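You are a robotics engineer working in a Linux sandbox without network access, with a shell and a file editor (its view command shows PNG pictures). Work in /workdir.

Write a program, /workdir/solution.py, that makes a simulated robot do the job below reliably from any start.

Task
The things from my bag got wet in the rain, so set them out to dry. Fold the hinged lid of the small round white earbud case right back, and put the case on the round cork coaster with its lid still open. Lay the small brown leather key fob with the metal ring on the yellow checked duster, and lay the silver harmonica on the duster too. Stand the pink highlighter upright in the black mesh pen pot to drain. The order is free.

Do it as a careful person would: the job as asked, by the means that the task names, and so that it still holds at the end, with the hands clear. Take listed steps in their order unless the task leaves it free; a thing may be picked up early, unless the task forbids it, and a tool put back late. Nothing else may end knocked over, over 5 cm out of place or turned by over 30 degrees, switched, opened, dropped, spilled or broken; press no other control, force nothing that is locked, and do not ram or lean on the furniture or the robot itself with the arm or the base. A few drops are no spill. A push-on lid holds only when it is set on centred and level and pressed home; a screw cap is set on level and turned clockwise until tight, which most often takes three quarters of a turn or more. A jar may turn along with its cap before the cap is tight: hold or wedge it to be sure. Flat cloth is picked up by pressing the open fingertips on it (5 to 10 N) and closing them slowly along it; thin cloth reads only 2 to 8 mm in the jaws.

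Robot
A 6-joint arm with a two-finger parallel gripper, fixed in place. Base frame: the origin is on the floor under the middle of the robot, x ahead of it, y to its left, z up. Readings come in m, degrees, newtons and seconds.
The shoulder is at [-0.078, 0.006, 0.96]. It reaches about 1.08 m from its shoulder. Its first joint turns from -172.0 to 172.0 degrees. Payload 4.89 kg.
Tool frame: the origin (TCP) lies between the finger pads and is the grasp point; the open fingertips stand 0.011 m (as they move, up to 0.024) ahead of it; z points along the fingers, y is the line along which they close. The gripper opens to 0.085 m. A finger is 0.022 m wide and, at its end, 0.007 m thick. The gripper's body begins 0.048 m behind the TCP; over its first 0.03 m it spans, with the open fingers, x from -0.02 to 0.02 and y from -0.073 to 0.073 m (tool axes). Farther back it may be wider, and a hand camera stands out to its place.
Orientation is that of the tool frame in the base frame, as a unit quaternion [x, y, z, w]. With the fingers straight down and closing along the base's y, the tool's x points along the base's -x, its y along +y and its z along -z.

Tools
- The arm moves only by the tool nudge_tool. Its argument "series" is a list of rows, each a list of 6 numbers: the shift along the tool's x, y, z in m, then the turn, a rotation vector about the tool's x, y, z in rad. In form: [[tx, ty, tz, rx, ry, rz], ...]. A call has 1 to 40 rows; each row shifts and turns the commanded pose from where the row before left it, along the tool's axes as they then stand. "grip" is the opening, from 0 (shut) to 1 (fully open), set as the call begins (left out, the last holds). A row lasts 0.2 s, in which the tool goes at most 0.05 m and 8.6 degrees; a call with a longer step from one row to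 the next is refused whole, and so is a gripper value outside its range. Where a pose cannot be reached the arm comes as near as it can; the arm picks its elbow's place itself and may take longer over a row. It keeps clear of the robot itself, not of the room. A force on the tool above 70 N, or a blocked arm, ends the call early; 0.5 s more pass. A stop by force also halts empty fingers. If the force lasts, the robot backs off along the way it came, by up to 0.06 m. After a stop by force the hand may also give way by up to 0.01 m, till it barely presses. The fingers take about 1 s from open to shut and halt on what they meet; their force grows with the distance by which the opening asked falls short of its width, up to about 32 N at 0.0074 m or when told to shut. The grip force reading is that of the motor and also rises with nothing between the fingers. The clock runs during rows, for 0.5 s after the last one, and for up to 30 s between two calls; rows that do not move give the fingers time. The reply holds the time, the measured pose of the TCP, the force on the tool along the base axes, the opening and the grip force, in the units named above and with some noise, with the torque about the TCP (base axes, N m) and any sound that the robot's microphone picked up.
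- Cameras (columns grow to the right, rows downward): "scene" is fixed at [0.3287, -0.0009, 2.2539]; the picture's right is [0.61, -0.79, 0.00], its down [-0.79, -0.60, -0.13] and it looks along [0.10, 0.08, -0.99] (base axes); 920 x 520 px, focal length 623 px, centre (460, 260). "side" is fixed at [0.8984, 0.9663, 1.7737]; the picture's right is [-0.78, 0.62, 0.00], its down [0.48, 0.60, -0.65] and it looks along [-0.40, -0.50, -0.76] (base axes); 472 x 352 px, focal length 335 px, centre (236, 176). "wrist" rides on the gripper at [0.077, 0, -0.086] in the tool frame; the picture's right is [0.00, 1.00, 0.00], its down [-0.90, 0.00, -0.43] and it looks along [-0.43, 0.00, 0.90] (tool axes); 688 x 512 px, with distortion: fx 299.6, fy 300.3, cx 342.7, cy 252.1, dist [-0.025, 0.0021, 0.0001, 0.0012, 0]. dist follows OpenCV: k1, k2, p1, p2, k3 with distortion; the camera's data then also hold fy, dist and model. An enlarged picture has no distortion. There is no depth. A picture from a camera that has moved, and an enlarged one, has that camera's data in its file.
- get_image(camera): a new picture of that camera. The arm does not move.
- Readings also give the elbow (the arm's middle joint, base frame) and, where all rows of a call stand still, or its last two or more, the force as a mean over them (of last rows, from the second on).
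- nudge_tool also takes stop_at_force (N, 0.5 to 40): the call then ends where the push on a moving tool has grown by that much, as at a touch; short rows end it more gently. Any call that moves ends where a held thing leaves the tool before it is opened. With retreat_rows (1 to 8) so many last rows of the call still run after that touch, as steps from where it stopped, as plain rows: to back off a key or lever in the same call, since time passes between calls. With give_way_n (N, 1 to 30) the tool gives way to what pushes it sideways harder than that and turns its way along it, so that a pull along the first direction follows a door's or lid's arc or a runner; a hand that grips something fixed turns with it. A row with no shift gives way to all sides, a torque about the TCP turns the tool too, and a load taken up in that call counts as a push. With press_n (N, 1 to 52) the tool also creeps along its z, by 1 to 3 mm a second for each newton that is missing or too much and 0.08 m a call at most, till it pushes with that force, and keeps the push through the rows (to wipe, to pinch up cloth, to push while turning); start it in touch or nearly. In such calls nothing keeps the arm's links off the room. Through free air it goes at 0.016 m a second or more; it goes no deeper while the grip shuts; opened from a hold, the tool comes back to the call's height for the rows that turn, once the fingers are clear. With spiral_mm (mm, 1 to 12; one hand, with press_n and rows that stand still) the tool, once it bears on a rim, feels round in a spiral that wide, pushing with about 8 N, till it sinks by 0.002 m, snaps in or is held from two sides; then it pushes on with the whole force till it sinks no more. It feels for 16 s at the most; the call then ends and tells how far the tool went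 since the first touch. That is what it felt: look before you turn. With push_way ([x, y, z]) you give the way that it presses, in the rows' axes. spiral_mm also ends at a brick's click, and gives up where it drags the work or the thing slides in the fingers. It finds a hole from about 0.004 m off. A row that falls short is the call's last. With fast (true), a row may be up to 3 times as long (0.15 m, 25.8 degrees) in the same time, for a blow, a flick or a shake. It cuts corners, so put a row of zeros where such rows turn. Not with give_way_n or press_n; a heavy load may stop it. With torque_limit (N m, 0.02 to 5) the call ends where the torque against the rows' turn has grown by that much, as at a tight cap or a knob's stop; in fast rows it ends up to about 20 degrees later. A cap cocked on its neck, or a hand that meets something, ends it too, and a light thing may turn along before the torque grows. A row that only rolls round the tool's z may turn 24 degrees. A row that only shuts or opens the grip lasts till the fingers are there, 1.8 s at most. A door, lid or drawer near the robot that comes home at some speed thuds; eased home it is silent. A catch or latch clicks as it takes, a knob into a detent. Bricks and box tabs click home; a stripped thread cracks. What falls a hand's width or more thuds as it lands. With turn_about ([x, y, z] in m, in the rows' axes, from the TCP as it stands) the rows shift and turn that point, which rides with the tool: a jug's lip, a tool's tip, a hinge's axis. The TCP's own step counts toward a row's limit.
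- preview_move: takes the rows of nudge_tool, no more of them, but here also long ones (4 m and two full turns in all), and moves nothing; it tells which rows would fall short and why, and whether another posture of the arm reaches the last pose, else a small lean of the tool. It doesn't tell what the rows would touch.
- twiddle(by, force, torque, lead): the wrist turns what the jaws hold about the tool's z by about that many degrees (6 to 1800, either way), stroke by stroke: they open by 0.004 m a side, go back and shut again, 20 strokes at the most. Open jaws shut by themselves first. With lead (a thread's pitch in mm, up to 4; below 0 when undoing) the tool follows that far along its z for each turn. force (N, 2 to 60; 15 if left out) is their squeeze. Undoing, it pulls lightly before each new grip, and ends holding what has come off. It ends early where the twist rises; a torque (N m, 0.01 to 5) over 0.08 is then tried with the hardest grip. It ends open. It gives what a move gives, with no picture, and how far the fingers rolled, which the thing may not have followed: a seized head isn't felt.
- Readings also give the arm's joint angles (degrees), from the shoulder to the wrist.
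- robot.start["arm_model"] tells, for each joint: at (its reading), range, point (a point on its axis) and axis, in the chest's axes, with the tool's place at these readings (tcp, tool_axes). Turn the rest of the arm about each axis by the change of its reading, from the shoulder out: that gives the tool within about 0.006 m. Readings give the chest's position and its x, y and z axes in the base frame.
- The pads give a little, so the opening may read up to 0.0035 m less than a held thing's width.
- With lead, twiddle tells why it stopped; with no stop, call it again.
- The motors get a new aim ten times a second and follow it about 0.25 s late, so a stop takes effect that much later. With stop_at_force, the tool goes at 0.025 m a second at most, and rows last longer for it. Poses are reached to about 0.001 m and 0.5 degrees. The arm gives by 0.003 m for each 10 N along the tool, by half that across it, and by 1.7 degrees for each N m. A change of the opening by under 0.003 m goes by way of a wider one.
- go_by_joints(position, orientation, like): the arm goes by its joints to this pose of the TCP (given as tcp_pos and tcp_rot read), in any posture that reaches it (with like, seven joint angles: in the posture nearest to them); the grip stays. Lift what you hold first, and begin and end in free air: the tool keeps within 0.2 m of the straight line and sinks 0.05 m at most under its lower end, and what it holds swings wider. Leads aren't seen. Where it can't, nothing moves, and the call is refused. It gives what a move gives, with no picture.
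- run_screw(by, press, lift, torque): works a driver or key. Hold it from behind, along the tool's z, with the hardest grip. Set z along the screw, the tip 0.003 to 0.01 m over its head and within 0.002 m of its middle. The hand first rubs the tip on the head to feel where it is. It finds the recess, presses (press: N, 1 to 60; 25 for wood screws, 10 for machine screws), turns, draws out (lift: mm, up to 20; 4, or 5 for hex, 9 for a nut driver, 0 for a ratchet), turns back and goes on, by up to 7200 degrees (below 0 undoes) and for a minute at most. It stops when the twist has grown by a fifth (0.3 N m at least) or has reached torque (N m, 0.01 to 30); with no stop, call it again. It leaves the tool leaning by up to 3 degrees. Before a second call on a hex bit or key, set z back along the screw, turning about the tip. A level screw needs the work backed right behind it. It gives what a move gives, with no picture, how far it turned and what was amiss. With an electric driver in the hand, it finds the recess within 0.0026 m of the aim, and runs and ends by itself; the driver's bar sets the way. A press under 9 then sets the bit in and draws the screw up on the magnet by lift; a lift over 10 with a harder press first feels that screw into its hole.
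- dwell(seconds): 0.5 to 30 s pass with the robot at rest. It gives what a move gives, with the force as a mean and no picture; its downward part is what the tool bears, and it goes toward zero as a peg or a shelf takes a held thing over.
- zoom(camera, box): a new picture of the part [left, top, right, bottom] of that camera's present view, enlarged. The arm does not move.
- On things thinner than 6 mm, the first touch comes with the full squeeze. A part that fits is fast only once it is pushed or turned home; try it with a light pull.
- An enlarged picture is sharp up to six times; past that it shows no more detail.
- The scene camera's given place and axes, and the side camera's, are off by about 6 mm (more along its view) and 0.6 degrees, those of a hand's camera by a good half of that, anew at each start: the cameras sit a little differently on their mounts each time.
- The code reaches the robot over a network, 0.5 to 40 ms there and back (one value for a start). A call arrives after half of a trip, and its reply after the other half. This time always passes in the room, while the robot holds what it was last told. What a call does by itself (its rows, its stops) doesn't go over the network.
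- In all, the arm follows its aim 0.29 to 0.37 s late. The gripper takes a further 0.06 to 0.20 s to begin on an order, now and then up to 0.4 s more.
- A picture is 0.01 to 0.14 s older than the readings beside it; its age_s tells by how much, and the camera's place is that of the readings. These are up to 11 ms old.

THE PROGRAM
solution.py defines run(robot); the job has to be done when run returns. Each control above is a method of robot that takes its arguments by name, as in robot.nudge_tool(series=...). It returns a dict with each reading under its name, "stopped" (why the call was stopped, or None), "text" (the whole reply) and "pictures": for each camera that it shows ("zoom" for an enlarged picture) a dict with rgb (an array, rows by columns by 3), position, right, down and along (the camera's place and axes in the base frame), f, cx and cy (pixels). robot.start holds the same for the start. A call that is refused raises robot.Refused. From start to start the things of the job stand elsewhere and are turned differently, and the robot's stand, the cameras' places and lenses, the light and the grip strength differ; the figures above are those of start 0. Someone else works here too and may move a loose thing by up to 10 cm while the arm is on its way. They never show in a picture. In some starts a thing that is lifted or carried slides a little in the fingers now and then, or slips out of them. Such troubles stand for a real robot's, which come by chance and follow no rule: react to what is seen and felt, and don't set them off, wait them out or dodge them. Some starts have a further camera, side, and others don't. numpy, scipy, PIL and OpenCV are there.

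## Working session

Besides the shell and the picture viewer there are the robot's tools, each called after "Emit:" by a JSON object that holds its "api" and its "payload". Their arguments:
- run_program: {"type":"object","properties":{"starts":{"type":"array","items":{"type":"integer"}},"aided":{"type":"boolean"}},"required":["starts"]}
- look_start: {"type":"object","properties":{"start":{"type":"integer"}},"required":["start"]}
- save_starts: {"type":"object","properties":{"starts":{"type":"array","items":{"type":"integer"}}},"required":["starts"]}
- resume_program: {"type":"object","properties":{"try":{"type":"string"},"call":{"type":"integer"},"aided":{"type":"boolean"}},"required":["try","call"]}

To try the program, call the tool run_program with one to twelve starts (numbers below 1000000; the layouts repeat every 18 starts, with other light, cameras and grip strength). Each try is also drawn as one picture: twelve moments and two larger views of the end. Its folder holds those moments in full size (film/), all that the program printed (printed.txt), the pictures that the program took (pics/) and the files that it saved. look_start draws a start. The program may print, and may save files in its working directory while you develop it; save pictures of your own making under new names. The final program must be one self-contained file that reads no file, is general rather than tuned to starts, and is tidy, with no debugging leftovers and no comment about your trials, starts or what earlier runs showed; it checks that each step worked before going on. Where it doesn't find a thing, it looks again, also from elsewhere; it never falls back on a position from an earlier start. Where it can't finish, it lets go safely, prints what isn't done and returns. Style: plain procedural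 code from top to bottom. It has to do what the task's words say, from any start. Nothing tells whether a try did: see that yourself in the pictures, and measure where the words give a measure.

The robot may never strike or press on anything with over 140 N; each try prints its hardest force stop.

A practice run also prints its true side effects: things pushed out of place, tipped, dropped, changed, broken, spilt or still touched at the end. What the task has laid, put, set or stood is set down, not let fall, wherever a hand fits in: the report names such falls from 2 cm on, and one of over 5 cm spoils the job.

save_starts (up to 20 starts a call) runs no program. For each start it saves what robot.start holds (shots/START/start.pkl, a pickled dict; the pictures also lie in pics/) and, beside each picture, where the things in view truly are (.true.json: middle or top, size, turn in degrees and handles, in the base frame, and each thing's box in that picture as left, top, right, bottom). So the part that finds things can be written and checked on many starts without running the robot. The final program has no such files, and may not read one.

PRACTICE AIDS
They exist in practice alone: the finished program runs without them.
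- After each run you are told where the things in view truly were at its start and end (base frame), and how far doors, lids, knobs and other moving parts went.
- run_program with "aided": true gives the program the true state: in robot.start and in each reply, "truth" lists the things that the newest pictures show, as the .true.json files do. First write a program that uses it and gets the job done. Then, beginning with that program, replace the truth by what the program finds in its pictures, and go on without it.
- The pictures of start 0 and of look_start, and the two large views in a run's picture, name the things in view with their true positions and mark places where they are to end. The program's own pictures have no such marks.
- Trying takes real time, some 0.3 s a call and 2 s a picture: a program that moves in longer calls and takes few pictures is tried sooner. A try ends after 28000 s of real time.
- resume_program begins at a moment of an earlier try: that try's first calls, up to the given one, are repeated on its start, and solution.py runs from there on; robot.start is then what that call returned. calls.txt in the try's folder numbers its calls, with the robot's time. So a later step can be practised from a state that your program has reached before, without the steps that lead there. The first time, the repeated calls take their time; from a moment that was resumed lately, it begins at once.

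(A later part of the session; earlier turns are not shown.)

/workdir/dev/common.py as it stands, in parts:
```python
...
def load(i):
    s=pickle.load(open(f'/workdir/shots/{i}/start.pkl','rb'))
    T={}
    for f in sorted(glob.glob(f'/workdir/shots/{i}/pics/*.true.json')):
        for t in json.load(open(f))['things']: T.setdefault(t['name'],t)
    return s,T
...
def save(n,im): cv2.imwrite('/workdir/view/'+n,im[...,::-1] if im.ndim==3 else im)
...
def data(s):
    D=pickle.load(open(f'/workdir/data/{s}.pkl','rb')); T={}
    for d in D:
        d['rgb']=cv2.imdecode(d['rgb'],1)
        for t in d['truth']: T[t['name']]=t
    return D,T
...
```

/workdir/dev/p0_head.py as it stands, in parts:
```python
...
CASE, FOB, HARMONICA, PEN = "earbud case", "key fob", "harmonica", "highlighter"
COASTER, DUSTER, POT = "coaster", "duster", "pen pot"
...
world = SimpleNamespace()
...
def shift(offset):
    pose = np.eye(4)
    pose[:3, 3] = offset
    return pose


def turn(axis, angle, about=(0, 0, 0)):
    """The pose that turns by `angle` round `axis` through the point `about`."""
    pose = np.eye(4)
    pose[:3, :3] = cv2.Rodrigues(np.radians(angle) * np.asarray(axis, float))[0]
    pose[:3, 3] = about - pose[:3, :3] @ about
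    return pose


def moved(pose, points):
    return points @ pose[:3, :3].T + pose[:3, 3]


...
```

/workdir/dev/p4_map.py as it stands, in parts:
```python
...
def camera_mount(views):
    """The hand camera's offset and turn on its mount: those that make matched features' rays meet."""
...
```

```bash
cd /workdir/dev; cat p6_look.py p9_dev.py
```

```text
# ---------------------------------------------------------------- looking

def hand_view(robot, points=None):
    """A picture of the hand camera; with points, an enlarged one of the part that shows them."""
    if points is None:
        view = as_view(robot.get_image(camera="wrist")["pictures"]["wrist"])
    else:
        spots = pixels(world.camera, moved(world.camera_tcp @ np.linalg.inv(world.tcp), points))
        size = np.array(world.camera.clear.shape[::-1])
        half = size / 2 * np.clip((np.ptp(spots, axis=0) / size).max(), 1 / 6, 0.9)
        middle = np.clip((spots.min(0) + spots.max(0)) / 2, half, size - half)
        box = [int(edge) for edge in np.r_[middle - half, middle + half]]
        view = as_view(robot.zoom(camera="wrist", box=box)["pictures"]["zoom"])
    remount(view, world.mount)
    for piece in finger_blocks(world.width) + [corners(0.038, 0.04, 0.001) - 0.066 * Z]:
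        blank_out(view, moved(world.tcp, piece))
    if world.held:
        blank_out(view, moved(world.tcp @ world.held.pose, load_points(world.held)))
    keep(view)  #DEV
    return view


def camera_at(eye, yaw, pitch=0, roll=0):
    """The tool pose that puts the hand camera at a point; `yaw` is the side on which it rides."""
    return shift(eye) @ turn(Z, yaw) @ POINTING_DOWN @ turn(X, roll) @ turn(Y, pitch) @ shift(-CAMERA)


def sweep(robot, bearings, radius, height, outward):
    """Pictures from an arc round the robot, with the picture's long side across the arc."""
    side = 1 if bearings[-1] > bearings[0] else -1
    views = []
    for bearing in bearings:
        eye = np.r_[world.base[:2], world.desk + height] + turn(Z, bearing)[:3, 0] * radius
        travel(robot, camera_at(eye, bearing + 90 * side, 10, -outward * side), grip=1)
        views.append(hand_view(robot))
    return views


def survey(robot):
    """Look over the desk; calibrate the hand camera and measure the desk's height the first time."""
    rows = [sweep(robot, np.linspace(90, 10, 10), 0.62, 0.5, 20),
            sweep(robot, np.linspace(20, 90, 12), 0.76, 0.4, 0)]
    if not world.overview:
        world.wood = wood_shade(rows[0] + rows[1])
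        world.mount = camera_mount(rows[0] + rows[1])
        for view in rows[0] + rows[1]:
            remount(view, world.mount)
    points = np.vstack([surface_points(row) for row in rows])
    if not world.overview:
        levels = []
        for view in rows[1]:
            some = points[None, ::len(points) // 30000 + 1]
            rgb, shown = sample(view, some)
            levels.append(some[shown & (np.abs(shades(rgb) - world.wood) < (0.04, 0.05, 0.3)).all(2), 2])
        world.desk = np.median(np.concatenate(levels))
        log("desk", world.desk, world.wood)  #DEV
    add_to_map(points)
    clear_known_things()
    world.overview = rows[0] + rows[1]
    return world.overview


def viewpoints(spot, slant):
    """Three reachable poses from which the hand camera looks down on a spot."""
    bearing = heading(spot - world.base)
    for extra, side in itertools.product((0, 5, -5, 10, -10, 15, -15, 20, -20, 25, 30), (180, 100, 260)):
        frame = shift(spot) @ turn(Z, bearing + side)
        back = 0.39 * np.tan(np.radians(9 + slant + extra))
        poses = [camera_at(moved(frame, np.array([back + x, y, 0.39])), bearing + side, -slant - extra)
                 for x, y in ((-0.025, -0.05), (0.05, 0), (-0.025, 0.05))]
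        if all(joints_for(pose) is not None for pose in poses):
            return poses
    raise RuntimeError("the hand camera cannot be brought over the place")


def scan(robot, name, spot, slant=0):
    """Look at a spot from three sides: whole pictures, enlarged ones and the surface points."""
    half = 0.055 if name in (CASE, FOB) else 0.085
    frame = shift(spot + Z * LOOKS[name].top / 2) @ turn(Z, heading(spot - world.base))
    seen = SimpleNamespace(wide=[], close=[])
    for pose in viewpoints(spot, slant):
        travel(robot, pose)
        if world.width < FULL_OPENING - 0.005 and not world.held:
            set_opening(robot, FULL_OPENING, 1)
        seen.wide.append(hand_view(robot))
        if name != DUSTER:
            seen.close.append(hand_view(robot, moved(frame, corners(half, half, 0))))
    seen.points = surface_points(seen.wide + seen.wide[:2])
    return seen


def ground_level(points, body):
    """The height of what a body stands on, from the low surface points round it."""
    around = footprint(body, 0.024) & ~footprint(body, 0.008)
    levels = points[around[cells(points)] & (np.abs(points[:, 2] - world.desk - 0.003) < 0.008), 2]
    return np.median(levels) if len(levels) > 30 else world.desk


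def colour_share(name, views, fit):
    """How well the views have a thing's colour within its outline."""
    shares = []
    for view in views:
        inside = np.zeros_like(view.clear)
        body = leather() / 1000 if name == FOB else body_points(name, fit.lid)
        cv2.fillConvexPoly(inside, cv2.convexHull(np.int32(pixels(view, moved(fit.pose, body)))), 1)
        shares.append(likeness(name, view.rgb[(inside & view.clear) > 0], world.wood))
    return np.concatenate(shares + [np.zeros(1)]).mean()


def believable(name, views, fit):
    log("fit", name, fit.pose[:3, 3], heading(fit.pose[:3, 0]), "lean", lean(fit.pose[:3, 2]), "lid", fit.lid, "score", fit.score, "colour", colour_share(name, views, fit), error(name, fit))  #DEV
    sketch(name, views, fit)  #DEV
    return fit.score > (0.58 if name in (CASE, FOB) else 0.48) and colour_share(name, views, fit) > 0.3


def fit_duster(views, spot):
    """The duster's middle and outline, if the views show it whole near a spot."""
    step = 0.002
    grid = level_grid(spot, 280, step)
    yellow, seen = 0, 1e-3
    for view in views:
        rgb, shown = sample(view, grid)
        yellow, seen = yellow + likeness(DUSTER, rgb, world.wood) * shown, seen + shown
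    patches, _ = ndimage.label(cv2.GaussianBlur(yellow / seen, (0, 0), 2) > 0.45)
    sizes = np.bincount(patches.ravel(), minlength=2)[1:]
    cloth = ndimage.binary_fill_holes(patches == sizes.argmax() + 1)
    log("duster", cloth.sum() * step ** 2, grid[cloth].mean(0))  #DEV
    if cloth.sum() * step ** 2 < 0.025 or np.linalg.norm(grid[cloth].mean(0) - spot) > 0.04:
        return None
    return SimpleNamespace(pose=shift(grid[cloth].mean(0)), lid=0,
                           outline=grid[cloth & ~ndimage.binary_erosion(cloth)])


def fit_thing(name, seen, spot):
    """A thing's pose in a scan of a spot, or None if it is not there."""
    if name == DUSTER:
        return fit_duster(seen.wide, spot)
    fits = []
    for pose, lid, doubt in rough_fits(name, seen.close, spot, resting_poses(name), 0.04):
        level = ground_level(seen.points, moved(pose, body_points(name, lid)))
        sight = seen.close[1].eye - pose[:3, 3]
        fit = refined(name, seen.close, shift(sight * (level - spot[2]) / sight[2]) @ pose, lid, ON_DESK)
        fits.append((fit.score - doubt, fit))
    fit = max(fits, key=lambda entry: entry[0])[1]
    return fit if believable(name, seen.close, fit) else None


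def further_views(robot, nearby):
    """Ever wider sets of pictures in which to search for a thing."""
    if nearby:
        yield nearby
    yield world.overview
    yield survey(robot)
    yield sweep(robot, np.linspace(20, -25, 6), 0.55, 0.55, 20)
    yield [as_view(robot.get_image(camera="scene")["pictures"]["scene"], fixed=True)]
    yield sweep(robot, np.linspace(80, 116, 5), 0.55, 0.55, 20)


def look_for(robot, name, spot):
    """Scan a spot for a thing and note it down if it is there."""
    seen = scan(robot, name, spot)
    seen.fit = fit_thing(name, seen, spot)
    if seen.fit:
        world.things[name] = seen.fit
        world.last_place[name] = np.r_[seen.fit.pose[:2, 3], world.desk + 0.002]
    add_to_map(seen.points)
    clear_known_things()
    return seen


def locate(robot, name):
    """Find and measure a thing: where it was last, else near there, else anywhere."""
    tried, nearby = [], []
    if name in world.last_place:
        seen = look_for(robot, name, world.last_place[name])
        if seen.fit:
            return
        nearby = seen.wide
        world.things.pop(name, None)
    for views in further_views(robot, nearby):
        for spot in likely_spots(name, views):
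            if sum(np.linalg.norm(spot - other) < 0.02 for other in tried) < 2:
                tried.append(spot)
                if look_for(robot, name, spot).fit:
                    return
    raise LookupError(f"the {name} was not found")


def still_there(robot, name):
    """Check from where the hand now is that a thing has not been moved, and correct its place."""
    thing = world.things[name]
    if name == DUSTER:
        rgb, shown = sample(hand_view(robot), level_grid(thing.pose[:3, 3], 35, 0.005))
        log("duster there", shown.mean(), (likeness(DUSTER, rgb[shown], world.wood) > 0.3).mean())  #DEV
        return shown.any() and (likeness(DUSTER, rgb[shown], world.wood) > 0.3).mean() > 0.7
    margin = corners(0.015, 0.015, 0)[:, None]
    views = [hand_view(robot, np.vstack(thing_points(name) + margin))]
    fit = refined(name, views, thing.pose, thing.lid, ON_DESK)
    if not believable(name, views, fit) or gap(fit.pose, thing.pose)[0] > 0.006:
        return False
    world.things[name] = fit
    return True




import pickle, time, os
_L = open("log.txt", "w"); _T = {}; _K = []; _S = []; _t = [0, 0]; _first = {}
def _f(a):
    if isinstance(a, np.ndarray): return str(np.round(a.astype(float), 4 if abs(a).max() < 3 else 1).tolist()).replace(" ", "")
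    if isinstance(a, (float, np.floating)): return "%.4g" % a
    return str(a)
def log(*a): print("#%d %.0fs" % tuple(_t), *map(_f, a), file=_L, flush=True)
def _true(n):
    t = _T[n]; P = shift(t['centre']) @ turn(Z, t['yaw'])
    return P @ {CASE: shift([0, 0, -.0135]) @ turn(Z, -90), FOB: shift([0, .013, 0]), COASTER: shift([0, 0, -.003]), POT: shift([0, 0, -.049])}.get(n, np.eye(4))
def error(n, fit):
    if n not in _T: return ""
    P = _true(n)
    return "ERR " + _f(np.round((fit.pose - P)[:3, 3] * 1000, 1)) + " %.1f tilt %s" % (wrapped(heading(fit.pose[:3, 0]) - heading(P[:3, 0])) * (n not in (POT, COASTER)), _T[n]['tilt']) + (" lid %s" % _T.get(CASE + " lid", {}).get("now") if n == CASE else "")
def keep(view):
    d = dict(vars(view)); d['rgb'] = cv2.imencode('.jpg', view.rgb, [1, 97, cv2.IMWRITE_JPEG_SAMPLING_FACTOR, cv2.IMWRITE_JPEG_SAMPLING_FACTOR_444])[1]; d['clear'] = cv2.imencode('.png', view.clear)[1]
    d.update(call=_t[0], tcp=world.tcp, width=world.width, truth=dict(_T), held=world.held and dict(vars(world.held)), things={k: dict(vars(v)) for k, v in world.things.items()}); _K.append(d)
def sketch(n, views, f, size=240):
    v = views[0]; uv = pixels(v, visible_edges(n, f.pose, f.lid, v.eye)[0])
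    c = (uv.min(0) + uv.max(0)) / 2; k = size / (1.3 * np.ptp(uv, axis=0).max())
    im = v.rgb.copy(); im[..., 2][v.clear == 0] |= 96
    im = cv2.warpAffine(im, np.array([[k, 0, size / 2 - k * c[0]], [0, k, size / 2 - k * c[1]]]), (size, size))
    for p in (uv - c) * k + size / 2: cv2.circle(im, tuple(np.int32(p * 8)), 5, (0, 255, 0), -1, cv2.LINE_AA, 3)
    cv2.putText(im, "#%d %.2f" % (_t[0], f.score), (3, 14), 0, .5, (0, 255, 255), 1); _S.append(im)
def inhand(robot, tag):
    h = world.held; world.held = None
    v = hand_view(robot, np.vstack(moved(world.tcp @ h.pose, load_points(h)) + corners(.012, .012, .012)[:, None])); world.held = h; _K[-1]['held'] = dict(vars(h)); _K[-1]['tag'] = tag
    f = SimpleNamespace(pose=world.tcp @ h.pose, lid=h.lid, score=0)
    log("inhand", tag, world.width, error(h.name, f))
    if tag == "arrived": sketch(h.name, [v], f)
class _Proxy:
    def __init__(s, r): s.r = r; s.start = r.start; s.Refused = r.Refused; s.note(r.start)
    def note(s, r):
        _t[1] = r.get("t", _t[1])
        for t in r.get("truth") or []:
            n = t["name"]
            if n in _T and n != "aa battery" and "lid" not in n and np.linalg.norm(np.subtract(t["centre"], _T[n]["centre"])) > .006 and not (getattr(world, "held", None) and world.held.name == n) and (n in getattr(world, "things", {}) or n not in getattr(world, "handled", ())):
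                log("MOVED", n, _T[n]["centre"], _T[n].get("yaw"), t["centre"], t.get("yaw"), t.get("tilt"), "last seen", _T[n]["call"], "tcp", world.tcp[:3, 3])
            _T[n] = dict(t, call=_t[0])
        for l in r["text"].split("\n"):
            if "sound" in l or "hear" in l or "thud" in l: log("SOUND", l)
        return r
    def __getattr__(s, k):
        def call(**kw):
            _t[0] += 1
            if _t[0] > 2500: raise SystemError("too many calls")
            return s.note(getattr(s.r, k)(**kw))
        return call
_run = run
def run(robot):
    try: _run(_Proxy(robot))
    finally:
        log("cpu", time.process_time(), "undone", world.undone, {n: (_T[n]["centre"], _T[n]["tilt"]) for n in GOALS if n in _T})
        pickle.dump(dict(views=_K, world={k: v for k, v in vars(world).items() if k not in ("overview",)}), open("data.pkl", "wb"))
        _S.extend([np.zeros((240, 240, 3), np.uint8)] * (-len(_S) % 8))
        if _S: cv2.imwrite("fits.jpg", np.vstack([np.hstack(_S[i:i + 8]) for i in range(0, len(_S), 8)])[..., ::-1])
        h = obstacles(); c = cv2.applyColorMap(np.uint8(np.sqrt(np.clip(h / .25, 0, 1)) * 255), cv2.COLORMAP_TURBO); c[~world.solid & (h == 0)] = 128
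        cv2.imwrite("map.png", cv2.resize(c[310:620, 290:600][::-1], None, fx=2, fy=2, interpolation=cv2.INTER_NEAREST))
```

```bash
cd /workdir/dev; cat p7_jobs.py
```

```text
# ---------------------------------------------------------------- choosing grasps and set-downs

HOVER = 0.07
GOALS = {HARMONICA: DUSTER, FOB: DUSTER, PEN: POT, CASE: COASTER}
WIDTHS = {HARMONICA: 0.027, FOB: 0.046, PEN: 0.017, CASE: 0.038}
SLACK = 0.016


def load_points(held):
    """Points of a held thing, close enough together for checking its clearance."""
    points = body_points(held.name, held.lid)
    points = points[::len(points) // 60 + 1]
    return np.vstack([points * (share, 1, 1) for share in (1, 0.7, 0.4, 0.1)])


def pinch(point, depth, width, yaw, pitch, roll=0):
    """The tool pose whose pads meet a thing at a point and end `depth` lower than it."""
    pose = turn(Z, yaw) @ POINTING_DOWN @ turn(X, roll) @ turn(Y, pitch)
    pad = moved(pose, np.array([(x, 0, fingertip(width) - back) for x in np.linspace(-0.011, 0.011, 23)
                                for back in np.linspace(0, 0.03, 31)]))
    level = pad[:, 2].min() + depth
    contact = pad[np.abs(pad[:, 2] - level) < 0.001].mean(0)
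    return shift(point - np.r_[contact[:2], level]) @ pose


def grasps(name):
    """The ways to grip a thing where it lies: (cost, tool pose)."""
    thing = world.things[name]
    centre, length = thing.pose[:3, 3], thing.pose[:3, 0]
    yaw, width = heading(length), WIDTHS[name]
    if name == HARMONICA:
        return [(40 * abs(along) + abs(pitch) / 40 + abs(roll) / 6,
                 pinch(centre + along * length, 0.0065, width, yaw + flip, pitch, roll))
                for along in (0, -0.012, 0.012, -0.024, 0.024) for flip in (0, 180)
                for pitch in (0, -15, 15, 30, 45) for roll in (0, -8, 8)]
    if name == FOB:
        return [(abs(skew) / 15 + abs(pitch) / 30 + abs(roll) / 2,
                 pinch(centre, 0.003, width, yaw + flip + skew, pitch, roll))
                for skew in (0, -12, 12, -24, 24, -34, 34) for flip in (90, 270)
                for pitch in (0, -12, 12, -24, 24, -33, 33, -40, 42, 50) for roll in (0, -3, 3)]
    if name == PEN:
        # Gripped near one end with the fingers slanting toward the other, it can be swung upright.
        return [(abs(slant - 45) / 20 + 0.4 * (end < 0) + 0.5 * (side < 0) + 30 * abs(along - 0.034),
                 pinch(centre + end * along * length, 0.0075, width, heading(-end * side * length), side * slant))
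                for end in (1, -1) for along in (0.034, 0.045)
                for side, slant in ((1, 45), (1, 55), (1, 35), (1, 25), (-1, 30))]
    return [(abs(pitch) / 30 + abs(roll) / 5,
             pinch(centre + 0.021 * Z, 0.013, width, yaw + flip, pitch, roll))
            for flip in (0, 180) for pitch in (0, -12, 12, -24, 24, 36) for roll in (0, -5, 5, -10, 10, -15, 15)]


def pose_cost(room, pose, opening):
    """What speaks against a pose of the hand: little room or little reach; infinite if it is barred."""
    points = moved(pose, hand_points(opening))
    free = clearance(room, points)
    behind_pads = hand_points(opening)[:, 2] < -0.02
    if free < 0.002 or points[behind_pads, 2].min() < world.desk + 0.01:
        return np.inf
    joints = joints_for(pose)
    if joints is None or arm_clearance(room, joints) < 0.012:
        return np.inf
    if joints_for(shift(HOVER * Z) @ pose, 0.3, joints) is None:
        return np.inf
    return 0.02 / free + abs(joints[6]) / 400 + 8 / joints[3]


def ranked(room, options, opening):
    """The possible ones among (cost, tool pose), the best first."""
    rated = [(cost + pose_cost(room, pose, opening), pose) for cost, pose in options]
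    return sorted([entry for entry in rated if np.isfinite(entry[0])], key=lambda entry: entry[0])


def lid_swings(case, lid):
    """The ways to fold the lid back, gripping it by its sides: (cost, tool poses)."""
    side = moved(case @ turn(-Y, lid, HINGE), Z * HINGE[2])
    rim = moved(case, HINGE)[2]
    lowest = max(rim + 0.002, side[2] - 0.0055)
    grip_point = np.r_[side[:2], lowest + 0.0055]
    sweep_angle = LID_OPEN + 4 - lid
    swings = []
    for flip, bias in itertools.product((1, -1), (0, -8, 8, -16, 16, -24, 24)):
        first = pinch(grip_point, 0.0055, WIDTHS[CASE], heading(flip * case[:3, 0]),
                      12 + bias - flip * sweep_angle / 2)
        swings.append((abs(bias) / 30, [case @ turn(-Y, angle, HINGE) @ np.linalg.inv(case) @ first
                                        for angle in np.linspace(0, sweep_angle, 21)]))
    return swings


def best_swing(room, case, lid):
    """The cost and the number of the best way to fold the lid back."""
    costs = [cost + max(pose_cost(room, pose, WIDTHS[CASE] + SLACK) for pose in poses[::10])
             for cost, poses in lid_swings(case, lid)]
    return min(costs), int(np.argmin(costs))


def set_downs(room, held):
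    """The ways to set a held thing down at its goal: (cost, tool pose)."""
    goal = world.things[GOALS[held.name]].pose[:3, 3]
    options = []
    for yaw in range(0, 360, 15):
        frame = shift(goal) @ turn(Z, yaw)
        if held.name == PEN:
            lower_end = np.sign(held.pose[2, 0])
            across = (np.linalg.inv(held.pose) @ turn(Z, 90))[:3, 0]
            upright = turn(Y, 90 * lower_end) @ turn(X, -np.degrees(np.arctan2(across[2], across[1])))
            options.append((0, frame @ shift(0.066 * Z) @ upright))
        elif held.name == CASE:
            pose = frame @ shift(LOOKS[COASTER].top * Z)
            options.append((min(20, best_swing(room, pose, min(held.lid, 80))[0]), pose))
        else:
            others = [thing_points(name) for name in (FOB, HARMONICA) if name in world.things and name != held.name]
            for flip in (0, 180):
                pose = frame @ shift(0.04 * Y) @ turn(Z, flip) @ held.rest
                points = moved(pose, load_points(held))
                apart = min([cKDTree(other).query(points)[0].min() for other in others] + [0.05])
                inside = cKDTree(thing_points(DUSTER)).query(points)[0].min()
                options.append((0.1 / (apart + 0.001) + 0.05 / min(inside + 0.001, 0.05), pose))
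    return [(cost, pose @ np.linalg.inv(held.pose)) for cost, pose in options]


def as_held(name, tool):
    """A thing as it will sit in the hand: the pads centre it and turn it square to themselves."""
    thing = world.things[name]
    pose = np.linalg.inv(tool) @ thing.pose
    contact = moved(pose, 0.021 * Z * (name == CASE))
    if name != FOB:
        axis = np.cross(pose[:3, 1] * np.sign(pose[1, 1]), Y)
        pose = turn(unit(axis), np.degrees(np.arcsin(np.linalg.norm(axis))), contact) @ pose
    lying = turn(Z, -heading(thing.pose[:3, 0])) @ placed_at(thing.pose, np.zeros(3))
    rest = shift(-Z * moved(lying, body_points(name, thing.lid))[:, 2].min()) @ lying
    return SimpleNamespace(name=name, lid=thing.lid, pose=shift(-contact[1] * Y) @ pose, rest=rest, origin=tool)


def choose_grasp(name):
    """The best grasp of a thing from which it can also be set down at its goal."""
    room = surroundings(name)
    goal_room = surroundings(name, GOALS[name])
    for cost, tool in ranked(room, grasps(name), WIDTHS[name] + SLACK)[:12]:
        if ranked(goal_room, set_downs(goal_room, as_held(name, tool)), WIDTHS[name] + SLACK):
            log("grasp", name, cost, tool[:3, 3], "z", tool[:3, 2], "x", tool[:3, 0], "y", tool[:3, 1], joints_for(tool), clearance(room, moved(tool, hand_points(WIDTHS[name] + SLACK))))  #DEV
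            return tool
    raise RuntimeError(f"there is no room to grip the {name}")


# ---------------------------------------------------------------- handling

def holding(name):
    return 0.65 * WIDTHS[name] < world.width < WIDTHS[name] + 0.007


def rise(robot, height=HOVER):
    return follow(robot, [shift(height * Z) @ world.aim], step=0.012, pause=1)


def pick_up(robot, name):
    opening = WIDTHS[name] + SLACK
    tool = choose_grasp(name)
    grasp = np.linalg.inv(world.things[name].pose) @ tool
    travel(robot, shift(HOVER * Z) @ tool, grip=opening / FULL_OPENING)
    if not still_there(robot, name):
        raise RuntimeError(f"the {name} is no longer where it was seen")
    tool = world.things[name].pose @ grasp
    if name in (FOB, PEN):
        # Thin things are gripped right down at the desk, so feel for it.
        swing = (fingertip(WIDTHS[name]) - fingertip(opening)) * -tool[2, 2]
        touched = lower_to(robot, shift(-(swing + 0.006) * Z) @ tool, 3)
        short = world.aim[2, 3] + swing - tool[2, 3]
        log("touch", touched, short, world.tcp[2, 3] - world.aim[2, 3])  #DEV
        if short > 0.003:
            raise RuntimeError(f"the fingers met something beside the {name}")
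        rise(robot, swing + 0.001 if touched else swing + 0.003)
    elif lower_to(robot, tool) and world.aim[2, 3] - tool[2, 3] > 0.003:
        raise RuntimeError(f"the fingers met something beside the {name}")
    set_opening(robot, WIDTHS[name] + 0.005, 1)
    set_opening(robot, 0, 3)
    log("width", world.width)  #DEV
    if not holding(name):
        raise RuntimeError(f"the fingers did not close on the {name}")
    world.held = as_held(name, world.tcp)
    del world.things[name]
    inhand(robot, "gripped")  #DEV
    if not rise(robot, 0.02) or not holding(name):
        raise RuntimeError(f"the {name} did not come up with the hand")
    inhand(robot, "lifted")  #DEV


def put_down(robot, tool):
    """Lower the held thing until it stands, with the tool about at this pose, and let it go."""
    name = world.held.name
    touched = lower_to(robot, shift(-0.012 * Z) @ tool, 3)
    short = world.aim[2, 3] - tool[2, 3]
    log("down", touched, short, world.width)  #DEV
    if not holding(name):
        raise RuntimeError(f"the {name} slipped out")
    if not touched or short > 0.025:
        raise RuntimeError(f"the {name} did not come to rest where it should")
    inhand(robot, "down")  #DEV
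    let_go(robot)


def let_go(robot):
    """Open the fingers gently and draw the hand out upward."""
    held, world.held = world.held, None
    width = world.width
    if held:
        pose = world.tcp @ held.pose
        world.things[held.name] = SimpleNamespace(pose=pose, lid=held.lid)
        world.last_place[held.name] = np.r_[pose[:2, 3], world.desk + 0.002]
    set_opening(robot, width + 0.005)
    set_opening(robot, width + SLACK)
    rise(robot)


def carry_to_goal(robot):
    name = world.held.name
    goal = GOALS[name]
    room = surroundings(goal)
    options = ranked(room, set_downs(room, world.held), WIDTHS[name] + SLACK)
    if not options:
        raise RuntimeError(f"there is no room for the hand at the {goal}")
    tool = min(options, key=lambda entry: entry[0] + abs(joints_for(entry[1])[6] - world.joints[6]) / 200)[1]
    log("place", name, options[0][0], tool[:3, 3], "z", tool[:3, 2], "x", tool[:3, 0], joints_for(tool))  #DEV
    before = world.things[goal].pose[:3, 3]
    travel(robot, shift((LOOKS[goal].top + 0.022) * Z) @ tool)
    inhand(robot, "arrived")  #DEV
    if not holding(name):
        raise RuntimeError(f"the {name} slipped out")
    if not still_there(robot, goal):
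        raise RuntimeError(f"the {goal} is no longer where it was seen")
    tool = shift(world.things[goal].pose[:3, 3] - before) @ tool
    put_down(robot, tool)


def fold_lid_back(robot):
    """Grip the lid by its sides and swing it round its hinge to the stop."""
    case = world.things[CASE]
    cost, number = best_swing(surroundings(CASE, COASTER), case.pose, case.lid)
    if not np.isfinite(cost):
        raise RuntimeError("there is no room to fold the lid back")
    first = lid_swings(case.pose, case.lid)[number][1][0]
    log("swing", cost, number)  #DEV
    travel(robot, shift(0.045 * Z) @ first, grip=(WIDTHS[CASE] + SLACK) / FULL_OPENING)
    if not still_there(robot, CASE):
        raise RuntimeError("the earbud case is no longer where it was seen")
    case = world.things[CASE]
    poses = lid_swings(case.pose, case.lid)[number][1]
    if lower_to(robot, poses[0]):
        raise RuntimeError("the fingers met something beside the lid")
    set_opening(robot, WIDTHS[CASE] + 0.004, 1)
    set_opening(robot, WIDTHS[CASE] - 0.005, 3)
    log("lid width", world.width)  #DEV
    if world.width < WIDTHS[CASE] - 0.004:
        raise RuntimeError("the fingers did not close on the lid")
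    follow(robot, poses[1:], pause=1, stop_at_force=15)
    let_go(robot)


def recover(robot):
    """After a step has failed: set down what is held, free the fingers and draw back."""
    set_opening(robot, 0 if world.held else world.width + 0.004)
    if world.held and holding(world.held.name):
        rise(robot, 0.01)
        travel(robot, shift(0.025 * Z) @ world.held.origin)
        put_down(robot, world.held.origin)
        return
    if world.held:
        world.last_place[world.held.name] = np.r_[(world.tcp @ world.held.pose)[:2, 3], world.desk + 0.002]
        world.held = None
    rise(robot)


# ---------------------------------------------------------------- checking

def pen_stands_in_pot(robot):
    """Whether the highlighter passes through the pot's mouth, seen aslant from three sides."""
    pot = world.things[POT].pose[:3, 3]
    mouth = pot + Z * LOOKS[POT].top
    grid = level_grid(mouth, 140, 0.001)
    pink = np.all([likeness(PEN, sample(view, grid)[0], world.wood) > 0.3
                   for view in scan(robot, POT, pot, slant=18).close], axis=0)
    off_centre = np.linalg.norm(grid - mouth, axis=2)
    log("pink", (pink & (off_centre < 0.04)).sum(), (pink & (off_centre > 0.055)).sum())  #DEV
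    if (pink & (off_centre < 0.04)).sum() < 40 or pink.sum() > 1000:
        return False
    crossing = grid[pink & (off_centre < 0.04)].mean(0)
    world.things[PEN] = SimpleNamespace(pose=shift(crossing - 0.03 * Z) @ turn(Y, 90), lid=0)
    return True


def is_in_place(robot, name):
    """Look at a thing and at its goal, and tell whether it is there."""
    goal = GOALS[name]
    locate(robot, goal)
    middle = world.things[goal].pose[:3, 3]
    if name == PEN:
        if PEN in world.handled and pen_stands_in_pot(robot):
            return True
        locate(robot, PEN)
        return False
    locate(robot, name)
    pose = world.things[name].pose
    if name == CASE:
        return np.linalg.norm((pose[:3, 3] - middle)[:2]) < 0.028 and lean(pose[:3, 2]) < 10
    outline = cv2.convexHull(np.float32(thing_points(DUSTER)[:, :2]))
    return all(cv2.pointPolygonTest(outline, (float(x), float(y)), True) > 0.008 for x, y, _ in thing_points(name))


def set_out(robot, name):
    """Work on one thing until it is seen to be right; tell whether it was right from the first."""
    for attempt in range(7):
        try:
            placed = is_in_place(robot, name)
            if placed and (name != CASE or world.things[CASE].lid > LID_OPEN - 5):
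                world.undone.pop(name, None)
                return attempt == 0
            world.undone[name] = "its lid is not folded right back" if placed else f"it is not at the {GOALS[name]}"
            world.handled.add(name)
            if placed:
                fold_lid_back(robot)
            else:
                pick_up(robot, name)
                carry_to_goal(robot)
        except (RuntimeError, robot.Refused) as trouble:
            print(f"{name}: {trouble}")
            log("TROUBLE", name, trouble)  #DEV
            world.undone[name] = str(trouble)
            recover(robot)
        except LookupError as trouble:
            world.undone[name] = str(trouble)
            break
    return False


# ---------------------------------------------------------------- the job

def begin(robot):
    start = robot.start
    take_readings(start)
    world.aim, world.steady = world.tcp, 15
    world.arm, world.chest = start["arm_model"], np.array(start["chest position"])
    world.base = world.chest + world.arm["point"][0]
    world.camera, world.camera_tcp = as_view(start["pictures"]["wrist"]), world.tcp
    world.mount = np.zeros(6)
    world.desk = 0.75  # A usual desk, until it is measured.
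    world.heights = np.zeros((CELLS, CELLS), np.float32)
    world.solid = np.zeros((CELLS, CELLS), bool)
    world.overview, world.things, world.last_place = [], {}, {}
    world.held, world.handled = None, set()
    world.undone = {name: "not begun" for name in GOALS}


def run(robot):
    begin(robot)
    survey(robot)
    for name in (CASE, FOB, PEN, POT, COASTER):
        locate(robot, name)
    for _ in range(3):
        if all([set_out(robot, name) for name in GOALS]):
            break
    for name, reason in world.undone.items():
        print(f"Not done: {name}: {reason}")
```

View /workdir/start0/pics/000_scene.png

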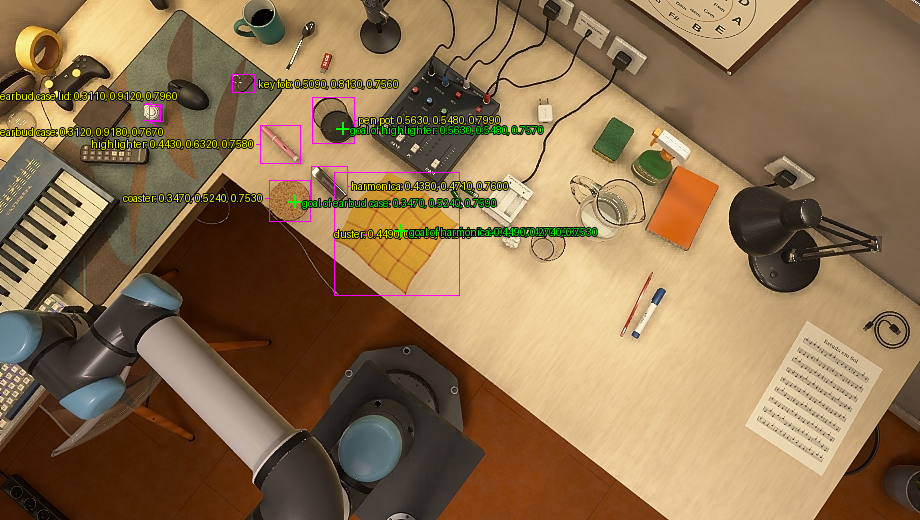

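```bash
cd /workdir; ls runs runs/006_start34; cat dev/common.py; head -c 5000 runs/006_start34/log.txt; df -h /workdir | tail -1
```

```text
runs:
002_start16
003_start16
004_start18
004_start19
004_start20
004_start21
004_start22
004_start23
004_start24
004_start25
004_start26
005_start26
006_start34

runs/006_start34:
calls.txt
data.pkl
film
film.png
fits.jpg
log.txt
map.png
pics
printed.txt
solution.py
import pickle,json,glob,sys
import numpy as np, cv2
def load(i):
    s=pickle.load(open(f'/workdir/shots/{i}/start.pkl','rb'))
    T={}
    for f in sorted(glob.glob(f'/workdir/shots/{i}/pics/*.true.json')):
        for t in json.load(open(f))['things']: T.setdefault(t['name'],t)
    return s,T
def project(p,X):
    d=np.asarray(X,float)-np.array(p['position'])
    z=d@np.array(p['along']); x=d@np.array(p['right'])/z; y=d@np.array(p['down'])/z
    if p.get('dist') is not None:
        k1,k2,p1,p2,k3=p['dist']; r=x*x+y*y; g=1+r*(k1+r*(k2+r*k3))
        x,y=x*g+2*p1*x*y+p2*(r+2*x*x),y*g+p1*(r+2*y*y)+2*p2*x*y
    return np.stack([p['cx']+p['f']*x,p['cy']+p.get('fy',p['f'])*y],-1)
def ortho(p,x0,x1,y0,y1,z,res):
    xs=np.arange(x0,x1,res); ys=np.arange(y1,y0,-res)
    X,Y=np.meshgrid(xs,ys)
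    uv=project(p,np.stack([X,Y,np.full_like(X,z)],-1)).astype(np.float32)
    return cv2.remap(p['rgb'],uv[...,0]-.5,uv[...,1]-.5,cv2.INTER_CUBIC)
def save(n,im): cv2.imwrite('/workdir/view/'+n,im[...,::-1] if im.ndim==3 else im)
def grid(ims,n):
    h=max(i.shape[0] for i in ims); w=max(i.shape[1] for i in ims)
    o=np.zeros((h*((len(ims)+n-1)//n),w*n,3),np.uint8)
    for k,i in enumerate(ims):
        if i.ndim==2: i=np.dstack([i]*3)
        o[k//n*h:k//n*h+i.shape[0],k%n*w:k%n*w+i.shape[1]]=i
    return o
def data(s):
    D=pickle.load(open(f'/workdir/data/{s}.pkl','rb')); T={}
    for d in D:
        d['rgb']=cv2.imdecode(d['rgb'],1)
        for t in d['truth']: T[t['name']]=t
    return D,T
def sets(): return sorted(int(f.split('/')[-1][:-4]) for f in glob.glob('/workdir/data/*.pkl'))
#66 54s mount [-5.0,3.1,-3.6,-1.0,-1.1,-2.1] 10351 0.2721
#66 54s desk 0.758 [0.1,0.2,5.4]
#66 54s spot earbud case [0.1952,0.7129,0.8] 0.3254
#66 54s spot earbud case [0.9392,0.1161,0.8] 0.1781
#66 54s spot earbud case [0.0992,0.9625,0.8] 0.1545
#78 79s fit earbud case [0.1976,0.7119,0.7584] -50.39 lean 0 lid 30.71 score 0.8034 colour 0.3934 ERR [1.6,-2.1,4.9] -0.4 tilt 0 lid 29.7
#78 79s spot key fob [0.4192,0.7305,0.765] 0.2594
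#78 79s spot key fob [0.2656,0.8233,0.765] 0.1584
#78 79s spot key fob [0.9392,0.1257,0.765] 0.1225
#90 95s fit key fob [0.4222,0.7292,0.7618] -4.203 lean 0 lid 0 score 0.6597 colour 0.7447 ERR [1.3,-3.8,5.8] -0.2 tilt 1
#90 95s spot highlighter [0.4288,0.5305,0.768] 0.2309
#90 95s spot highlighter [0.376,0.5305,0.768] 0.09332
#102 108s fit highlighter [0.429,0.5291,0.7664] -179.9 lean 0 lid 0 score 0.7066 colour 0.6539 ERR [1.0,-2.9,8.4] 0.1 tilt 0
#102 108s spot pen pot [0.7024,0.7849,0.856] 0.26
#102 108s spot pen pot [0.7344,0.4809,0.856] 0.2058
#102 108s spot pen pot [0.8432,0.7881,0.856] 0.1445
#114 121s fit pen pot [0.7039,0.7848,0.7555] 8.559 lean 0 lid 0 score 0.6324 colour 0.2873 ERR [-33.1,300.8,5.5] -0.0 tilt 0
#126 130s fit pen pot [0.7356,0.4809,0.7575] 3.547 lean 0 lid 0 score 0.7365 colour 0.6797 ERR [-1.4,-3.1,7.5] 0.0 tilt 0
#126 130s spot coaster [0.5248,0.4473,0.766] 0.3796
#126 130s spot coaster [0.3792,0.7977,0.766] 0.05323
#126 130s spot coaster [0.1984,0.8009,0.766] 0.04777
#138 146s fit coaster [0.5254,0.4451,0.758] -1.263 lean 0 lid 0 score 0.7013 colour 0.796 ERR [0.4,-2.9,8.0] -0.0 tilt 0
#138 146s spot duster [0.4992,0.2297,0.762] 0.8771
#138 146s spot duster [0.4,0.1305,0.762] 0.3368
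#138 146s spot duster [0.5984,0.1305,0.762] 0.3116
#147 159s duster 0.04636 [0.4996,0.2228,0.76]
#147 159s spot harmonica [0.4496,0.8425,0.772] 0.3627
#147 159s spot harmonica [0.4256,0.5785,0.772] 0.3428
#147 159s spot harmonica [0.0896,0.7737,0.772] 0.3144
#159 178s fit harmonica [0.4503,0.8324,0.7694] 101.4 lean 0 lid 0 score 0.299 colour 0.9057 ERR [24.3,253.4,9.4] 114.4 tilt 0
#171 188s fit harmonica [0.4271,0.5774,0.7687] 166.9 lean 0 lid 0 score 0.6794 colour 0.6925 ERR [1.1,-1.6,8.7] 179.9 tilt 0
#171 188s grasp harmonica 2.502 [0.4154,0.5801,0.7862] z [0.0,0.0,-1.0] x [-0.974,0.2265,0.0] y [0.2265,0.974,0.0] [47.2,39.8,0.0,91.5,131.3,90.0,60.2] 0.01121
#174 197s fit harmonica [0.4251,0.578,0.7687] 166.4 lean 0 lid 0 score 0.6984 colour 0.7403 ERR [-0.9,-1.0,8.7] 179.4 tilt 0
#177 204s width 0.028
#178 204s inhand gripped 0.028 ERR [-0.8,0.3,8.7] 179.4 tilt 0
#180 206s inhand lifted 0.028 ERR [-1.1,-0.2,8.1] 179.4 tilt 0
#180 206s place harmonica 3.717 [0.4861,0.2628,0.788] z [0.0,0.0,-1.0] x [-1.0,-0.0,0.0] [16.1,22.2,0.0,123.4,145.7,90.0,16.1]
#183 211s inhand arrived 0.028 ERR [-0.7,-0.6,8.0] 179.9 tilt 0
#184 211s duster there 0.5722 0.9586
#185 214s short stopped in row 9: the force on the tool changed by as much as was asked; the commanded pose now lies on the row's line, as far along as the tool got True 0.01126 0.2807 [0.0, -0.3, -0.1] []
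#185 214s down True -0.0007326 0.028
#186 214s inhand down 0.028 ERR [-0.7,0.2,8.6] 179.9 tilt 0
#199 227s duster 0.04634 [0.4997,0.2228,0.76]
#211 236s fit harmonica [0.5002,0.2611,0.7679] 0.2795 lean 0 lid 0 score 0.766 colour 0.7111 ERR [0.2,-1.9,6.9] 0.3 tilt 0
#220 244s duster 0.04637 [0.4997,0.2228,0.76]
#232 258s fit key fob [0.4221,0.7293,0.7609] -3.751 lean 0 lid 0 score 0.6701 colour 0.7483 ERR [1.2,-3.6,4.9] 0.2 tilt 1
#232 258s grasp key fob 0.8791 [0.4221,0.7293,0.7797] z [-0.0,0.0,-1.0] x [-0.0654,-0.9979,0.0] y [-0.9979,0.0654,0.0] [54.1,56.1,0.0,60.6,116.6,90.0,-32.1] 0.03
#235 267s fit key fob [0.4224,0.7311,0.7609] -2.04 lean 0 lid 0 score 0.6717 colour 0.7771 ERR [1.5,-1.9,4.9] 2.0 tilt 1
#236 271s MOVED key fob [0.42, 0.72, 0.756] -4 [0.488, 0.729, 0.756] 17 2 last seen 235 tcp [0.4202,0.7278,0.8508]
#236 271s touch False -0.005736 0.0006165
#239 276s width 0
#239 276s TROUBLE key fob the fingers did not close on the key fob
#251 291s duster 0.04635 [0.4996,0.2229,0.76]
#263 304s fit key fob [0.4509,0.7217,0.7614] 121.1 lean 0 lid 0 score 0.2757 colour 0.6578 ERR [-33.3,-19.7,5.4] 104.1 tilt 1
#263 304s spot key fob [0.4872,0.7369,0.765] 0.2161
#263 304s spot key fob [0.2664,0.8217,0.765] 0.1815
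#263 304s spot key fob [0.4328,0.8697,0.765] 0.1614
#275 315s fit key fob [0.4855,0.7375,0.7609] 16.58 lean 0 lid 0 score 0.6515 colour 0.7465 ERR [1.3,-4.0,4.9] -0.4 tilt 1
#275 315s grasp key fob 0.9683 [0.4855,0.7375,0.7797] z [-0.0,-0.0,-1.0] x [0.2854,-0.9584,0.0] y [-0.9584,-0.2854,0.0] [51.0,61.7,0.0,49.2,110.9,90.0,-55.6] 0.03
#278 326s fit key fob [0.4869,0.7398,0.7609] 16.96 lean 0 lid 0 score 0.6522 colour 0.7968 ERR [2.7,-1.7,4.9] -0.0 tilt 1
#279 331s touch False -0.005776 0.0005222
#282 335s width 0.0461
#283 335s inhand gripped 0.0461 ERR [0.8,-2.6,4.9] -0.0 tilt 1
#285 336s inhand lifted 0.0461 ERR [0.5,-1.9,4.2] -0.0 tilt 1
#285 336s place key fob 3.939 [0.4792,0.1876,0.7791] z [0.0022,-0.0018,/dev/vda        252G  2.0G   80G   3% /
```

```bash
cd /workdir/dev; cat > lib.py <<'EOF'
import glob,pickle,sys,time
src=''.join(open(f).read() for f in sorted(glob.glob('/workdir/dev/p[0-8]_*.py')))
exec(compile(src,'sol','exec'))
open('/tmp/sol_concat.py','w').write(src)
np.set_printoptions(precision=4,suppress=True,linewidth=170)
def log(*a): print(*a)
def error(*a): return ''
def sketch(*a): pass
from common import save,grid as tile
def load_run(d):
    D=pickle.load(open(glob.glob(f'/workdir/runs/{d}*/data.pkl')[0],'rb'))
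    vars(world).update(D['world'])
    return D['views']
def V(d):
    v=SimpleNamespace(**d); v.rgb=cv2.imdecode(d['rgb'],1); v.clear=cv2.imdecode(d['clear'],0); return v
def true_pose(n,T):
    t=T[n]; P=shift(t['centre'])@turn(Z,t['yaw'])
    return P@{CASE: shift([0,0,-.0135])@turn(Z,-90),FOB:shift([0,.013,0]),COASTER:shift([0,0,-.003]),POT:shift([0,0,-.049])}.get(n,np.eye(4))
def unmount(v,m):
    v.axes=v.axes@cv2.Rodrigues(-m[3:])[0]; v.eye=v.eye-v.axes@m[:3]
EOF
cat > c1.py <<'EOF'
from lib import *
D=load_run('006')
W=[(i,d) for i,d in enumerate(D) if d['dist'].any()]
print(len(D),len(W),W[0][1]['lens'],W[0][1]['dist'])
vs=[]
for i,d in W[:80]:
    v=V(d)
    if i>=22: unmount(v,world.mount)
    vs.append(v)
for v in vs[:22:4]+vs[22::6]:
    T=np.linalg.inv(v.tcp); print(v.call,v.eye,v.axes[:,2],moved(T,v.eye),T[:3,:3]@v.axes[:,2])
camera_mount(vs[:22]); camera_mount(vs[:22]+vs[22:46]); camera_mount(vs[22:46]); camera_mount(vs[:22:2]+vs[22:80:2])
save('a.jpg',tile([cv2.resize(v.rgb,None,fx=.5,fy=.5) for v in vs[:22:2]+vs[22:23]],4))
EOF
time python3 c1.py
```

```text
491 252 [[299.6   0.  342.2]
 [  0.  300.3 251.6]
 [  0.    0.    1. ]] [-0.025   0.0021  0.0001  0.0012  0.    ]
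3 [0.0591 0.62   1.2492] [-0.2691  0.3267 -0.9061] [ 0.0771  0.0003 -0.0862] [-0.4308  0.0011  0.9025]
15 [0.4201 0.5048 1.2485] [-0.0252  0.4199 -0.9071] [ 0.0772  0.0008 -0.0861] [-0.4294 -0.0003  0.903 ]
27 [0.6456 0.2009 1.2491] [ 0.2268  0.3556 -0.9067] [ 0.0772 -0.0002 -0.086 ] [-0.4298  0.0008  0.9029]
39 [0.7    0.4115 1.1494] [ 0.1468 -0.2289 -0.9623] [ 0.0762 -0.     -0.0861] [-0.4312 -0.0008  0.9023]
51 [0.4603 0.6425 1.1488] [ 0.2315 -0.1435 -0.9622] [ 0.0763 -0.0005 -0.0858] [-0.4305 -0.0009  0.9026]
63 [0.1466 0.7554 1.1477] [ 0.2634 -0.0292 -0.9642] [ 0.0768 -0.0005 -0.0858] [-0.4319 -0.0008  0.9019]
69 [0.1376 0.6863 1.1505] [ 0.0818  0.4236 -0.9022] [ 0.0775 -0.     -0.086 ] [-0.43    0.0002  0.9029]
93 [0.368  0.5283 1.1494] [ 0.2481  0.3558 -0.901 ] [ 0.0774 -0.0002 -0.0859] [-0.4305 -0.0029  0.9026]
117 [0.6478 0.478  1.1501] [ 0.4155  0.2956 -0.8602] [ 0.0771 -0.0008 -0.0863] [-0.4301 -0.0015  0.9028]
141 [0.4433 0.2558 1.1507] [ 0.3855  0.2013 -0.9005] [ 0.0772 -0.0007 -0.086 ] [-0.431  -0.0007  0.9024]
162 [0.3643 0.5732 1.1509] [ 0.2287  0.3651 -0.9024] [ 0.0772 -0.0005 -0.0863] [-0.4299 -0.0013  0.9028]
199 [0.4901 0.16   1.1511] [ 0.3846  0.1963 -0.902 ] [ 0.077  -0.0007 -0.086 ] [-0.4296 -0.0005  0.903 ]
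220 [0.4882 0.1606 1.151 ] [ 0.3857  0.1931 -0.9022] [ 0.0772 -0.0008 -0.0859] [-0.4317 -0.001   0.902 ]
251 [0.4893 0.1631 1.1512] [ 0.3842  0.1966 -0.902 ] [ 0.0774 -0.0005 -0.0859] [-0.4307 -0.0023  0.9024]
274 [0.4757 0.6183 1.1506] [ 0.2912  0.5007 -0.8151] [ 0.0774 -0.0006 -0.0858] [-0.431  -0.0011  0.9023]
312 [0.4103 0.1561 1.1479] [ 0.3209  0.1461 -0.9357] [ 0.0771 -0.0006 -0.0859] [-0.4316 -0.0012  0.902 ]
mount [-5.2127  3.4032 -4.6903 -0.9323 -1.0929 -2.1585] 10107 0.32343969506683873
mount [-3.5237  0.9331  2.9427 -1.5397 -1.4049 -2.1015] 49504 0.2750735052834661
mount [-4.3831  0.7474  3.1639 -1.7158 -0.5763 -1.384 ] 16938 0.20981960853138037
mount [-3.5567  0.8921  3.2262 -1.4075 -1.2553 -2.0827] 46235 0.2056499781696778
real	0m37.419s
user	1m1.173s
sys	0m2.167s
```

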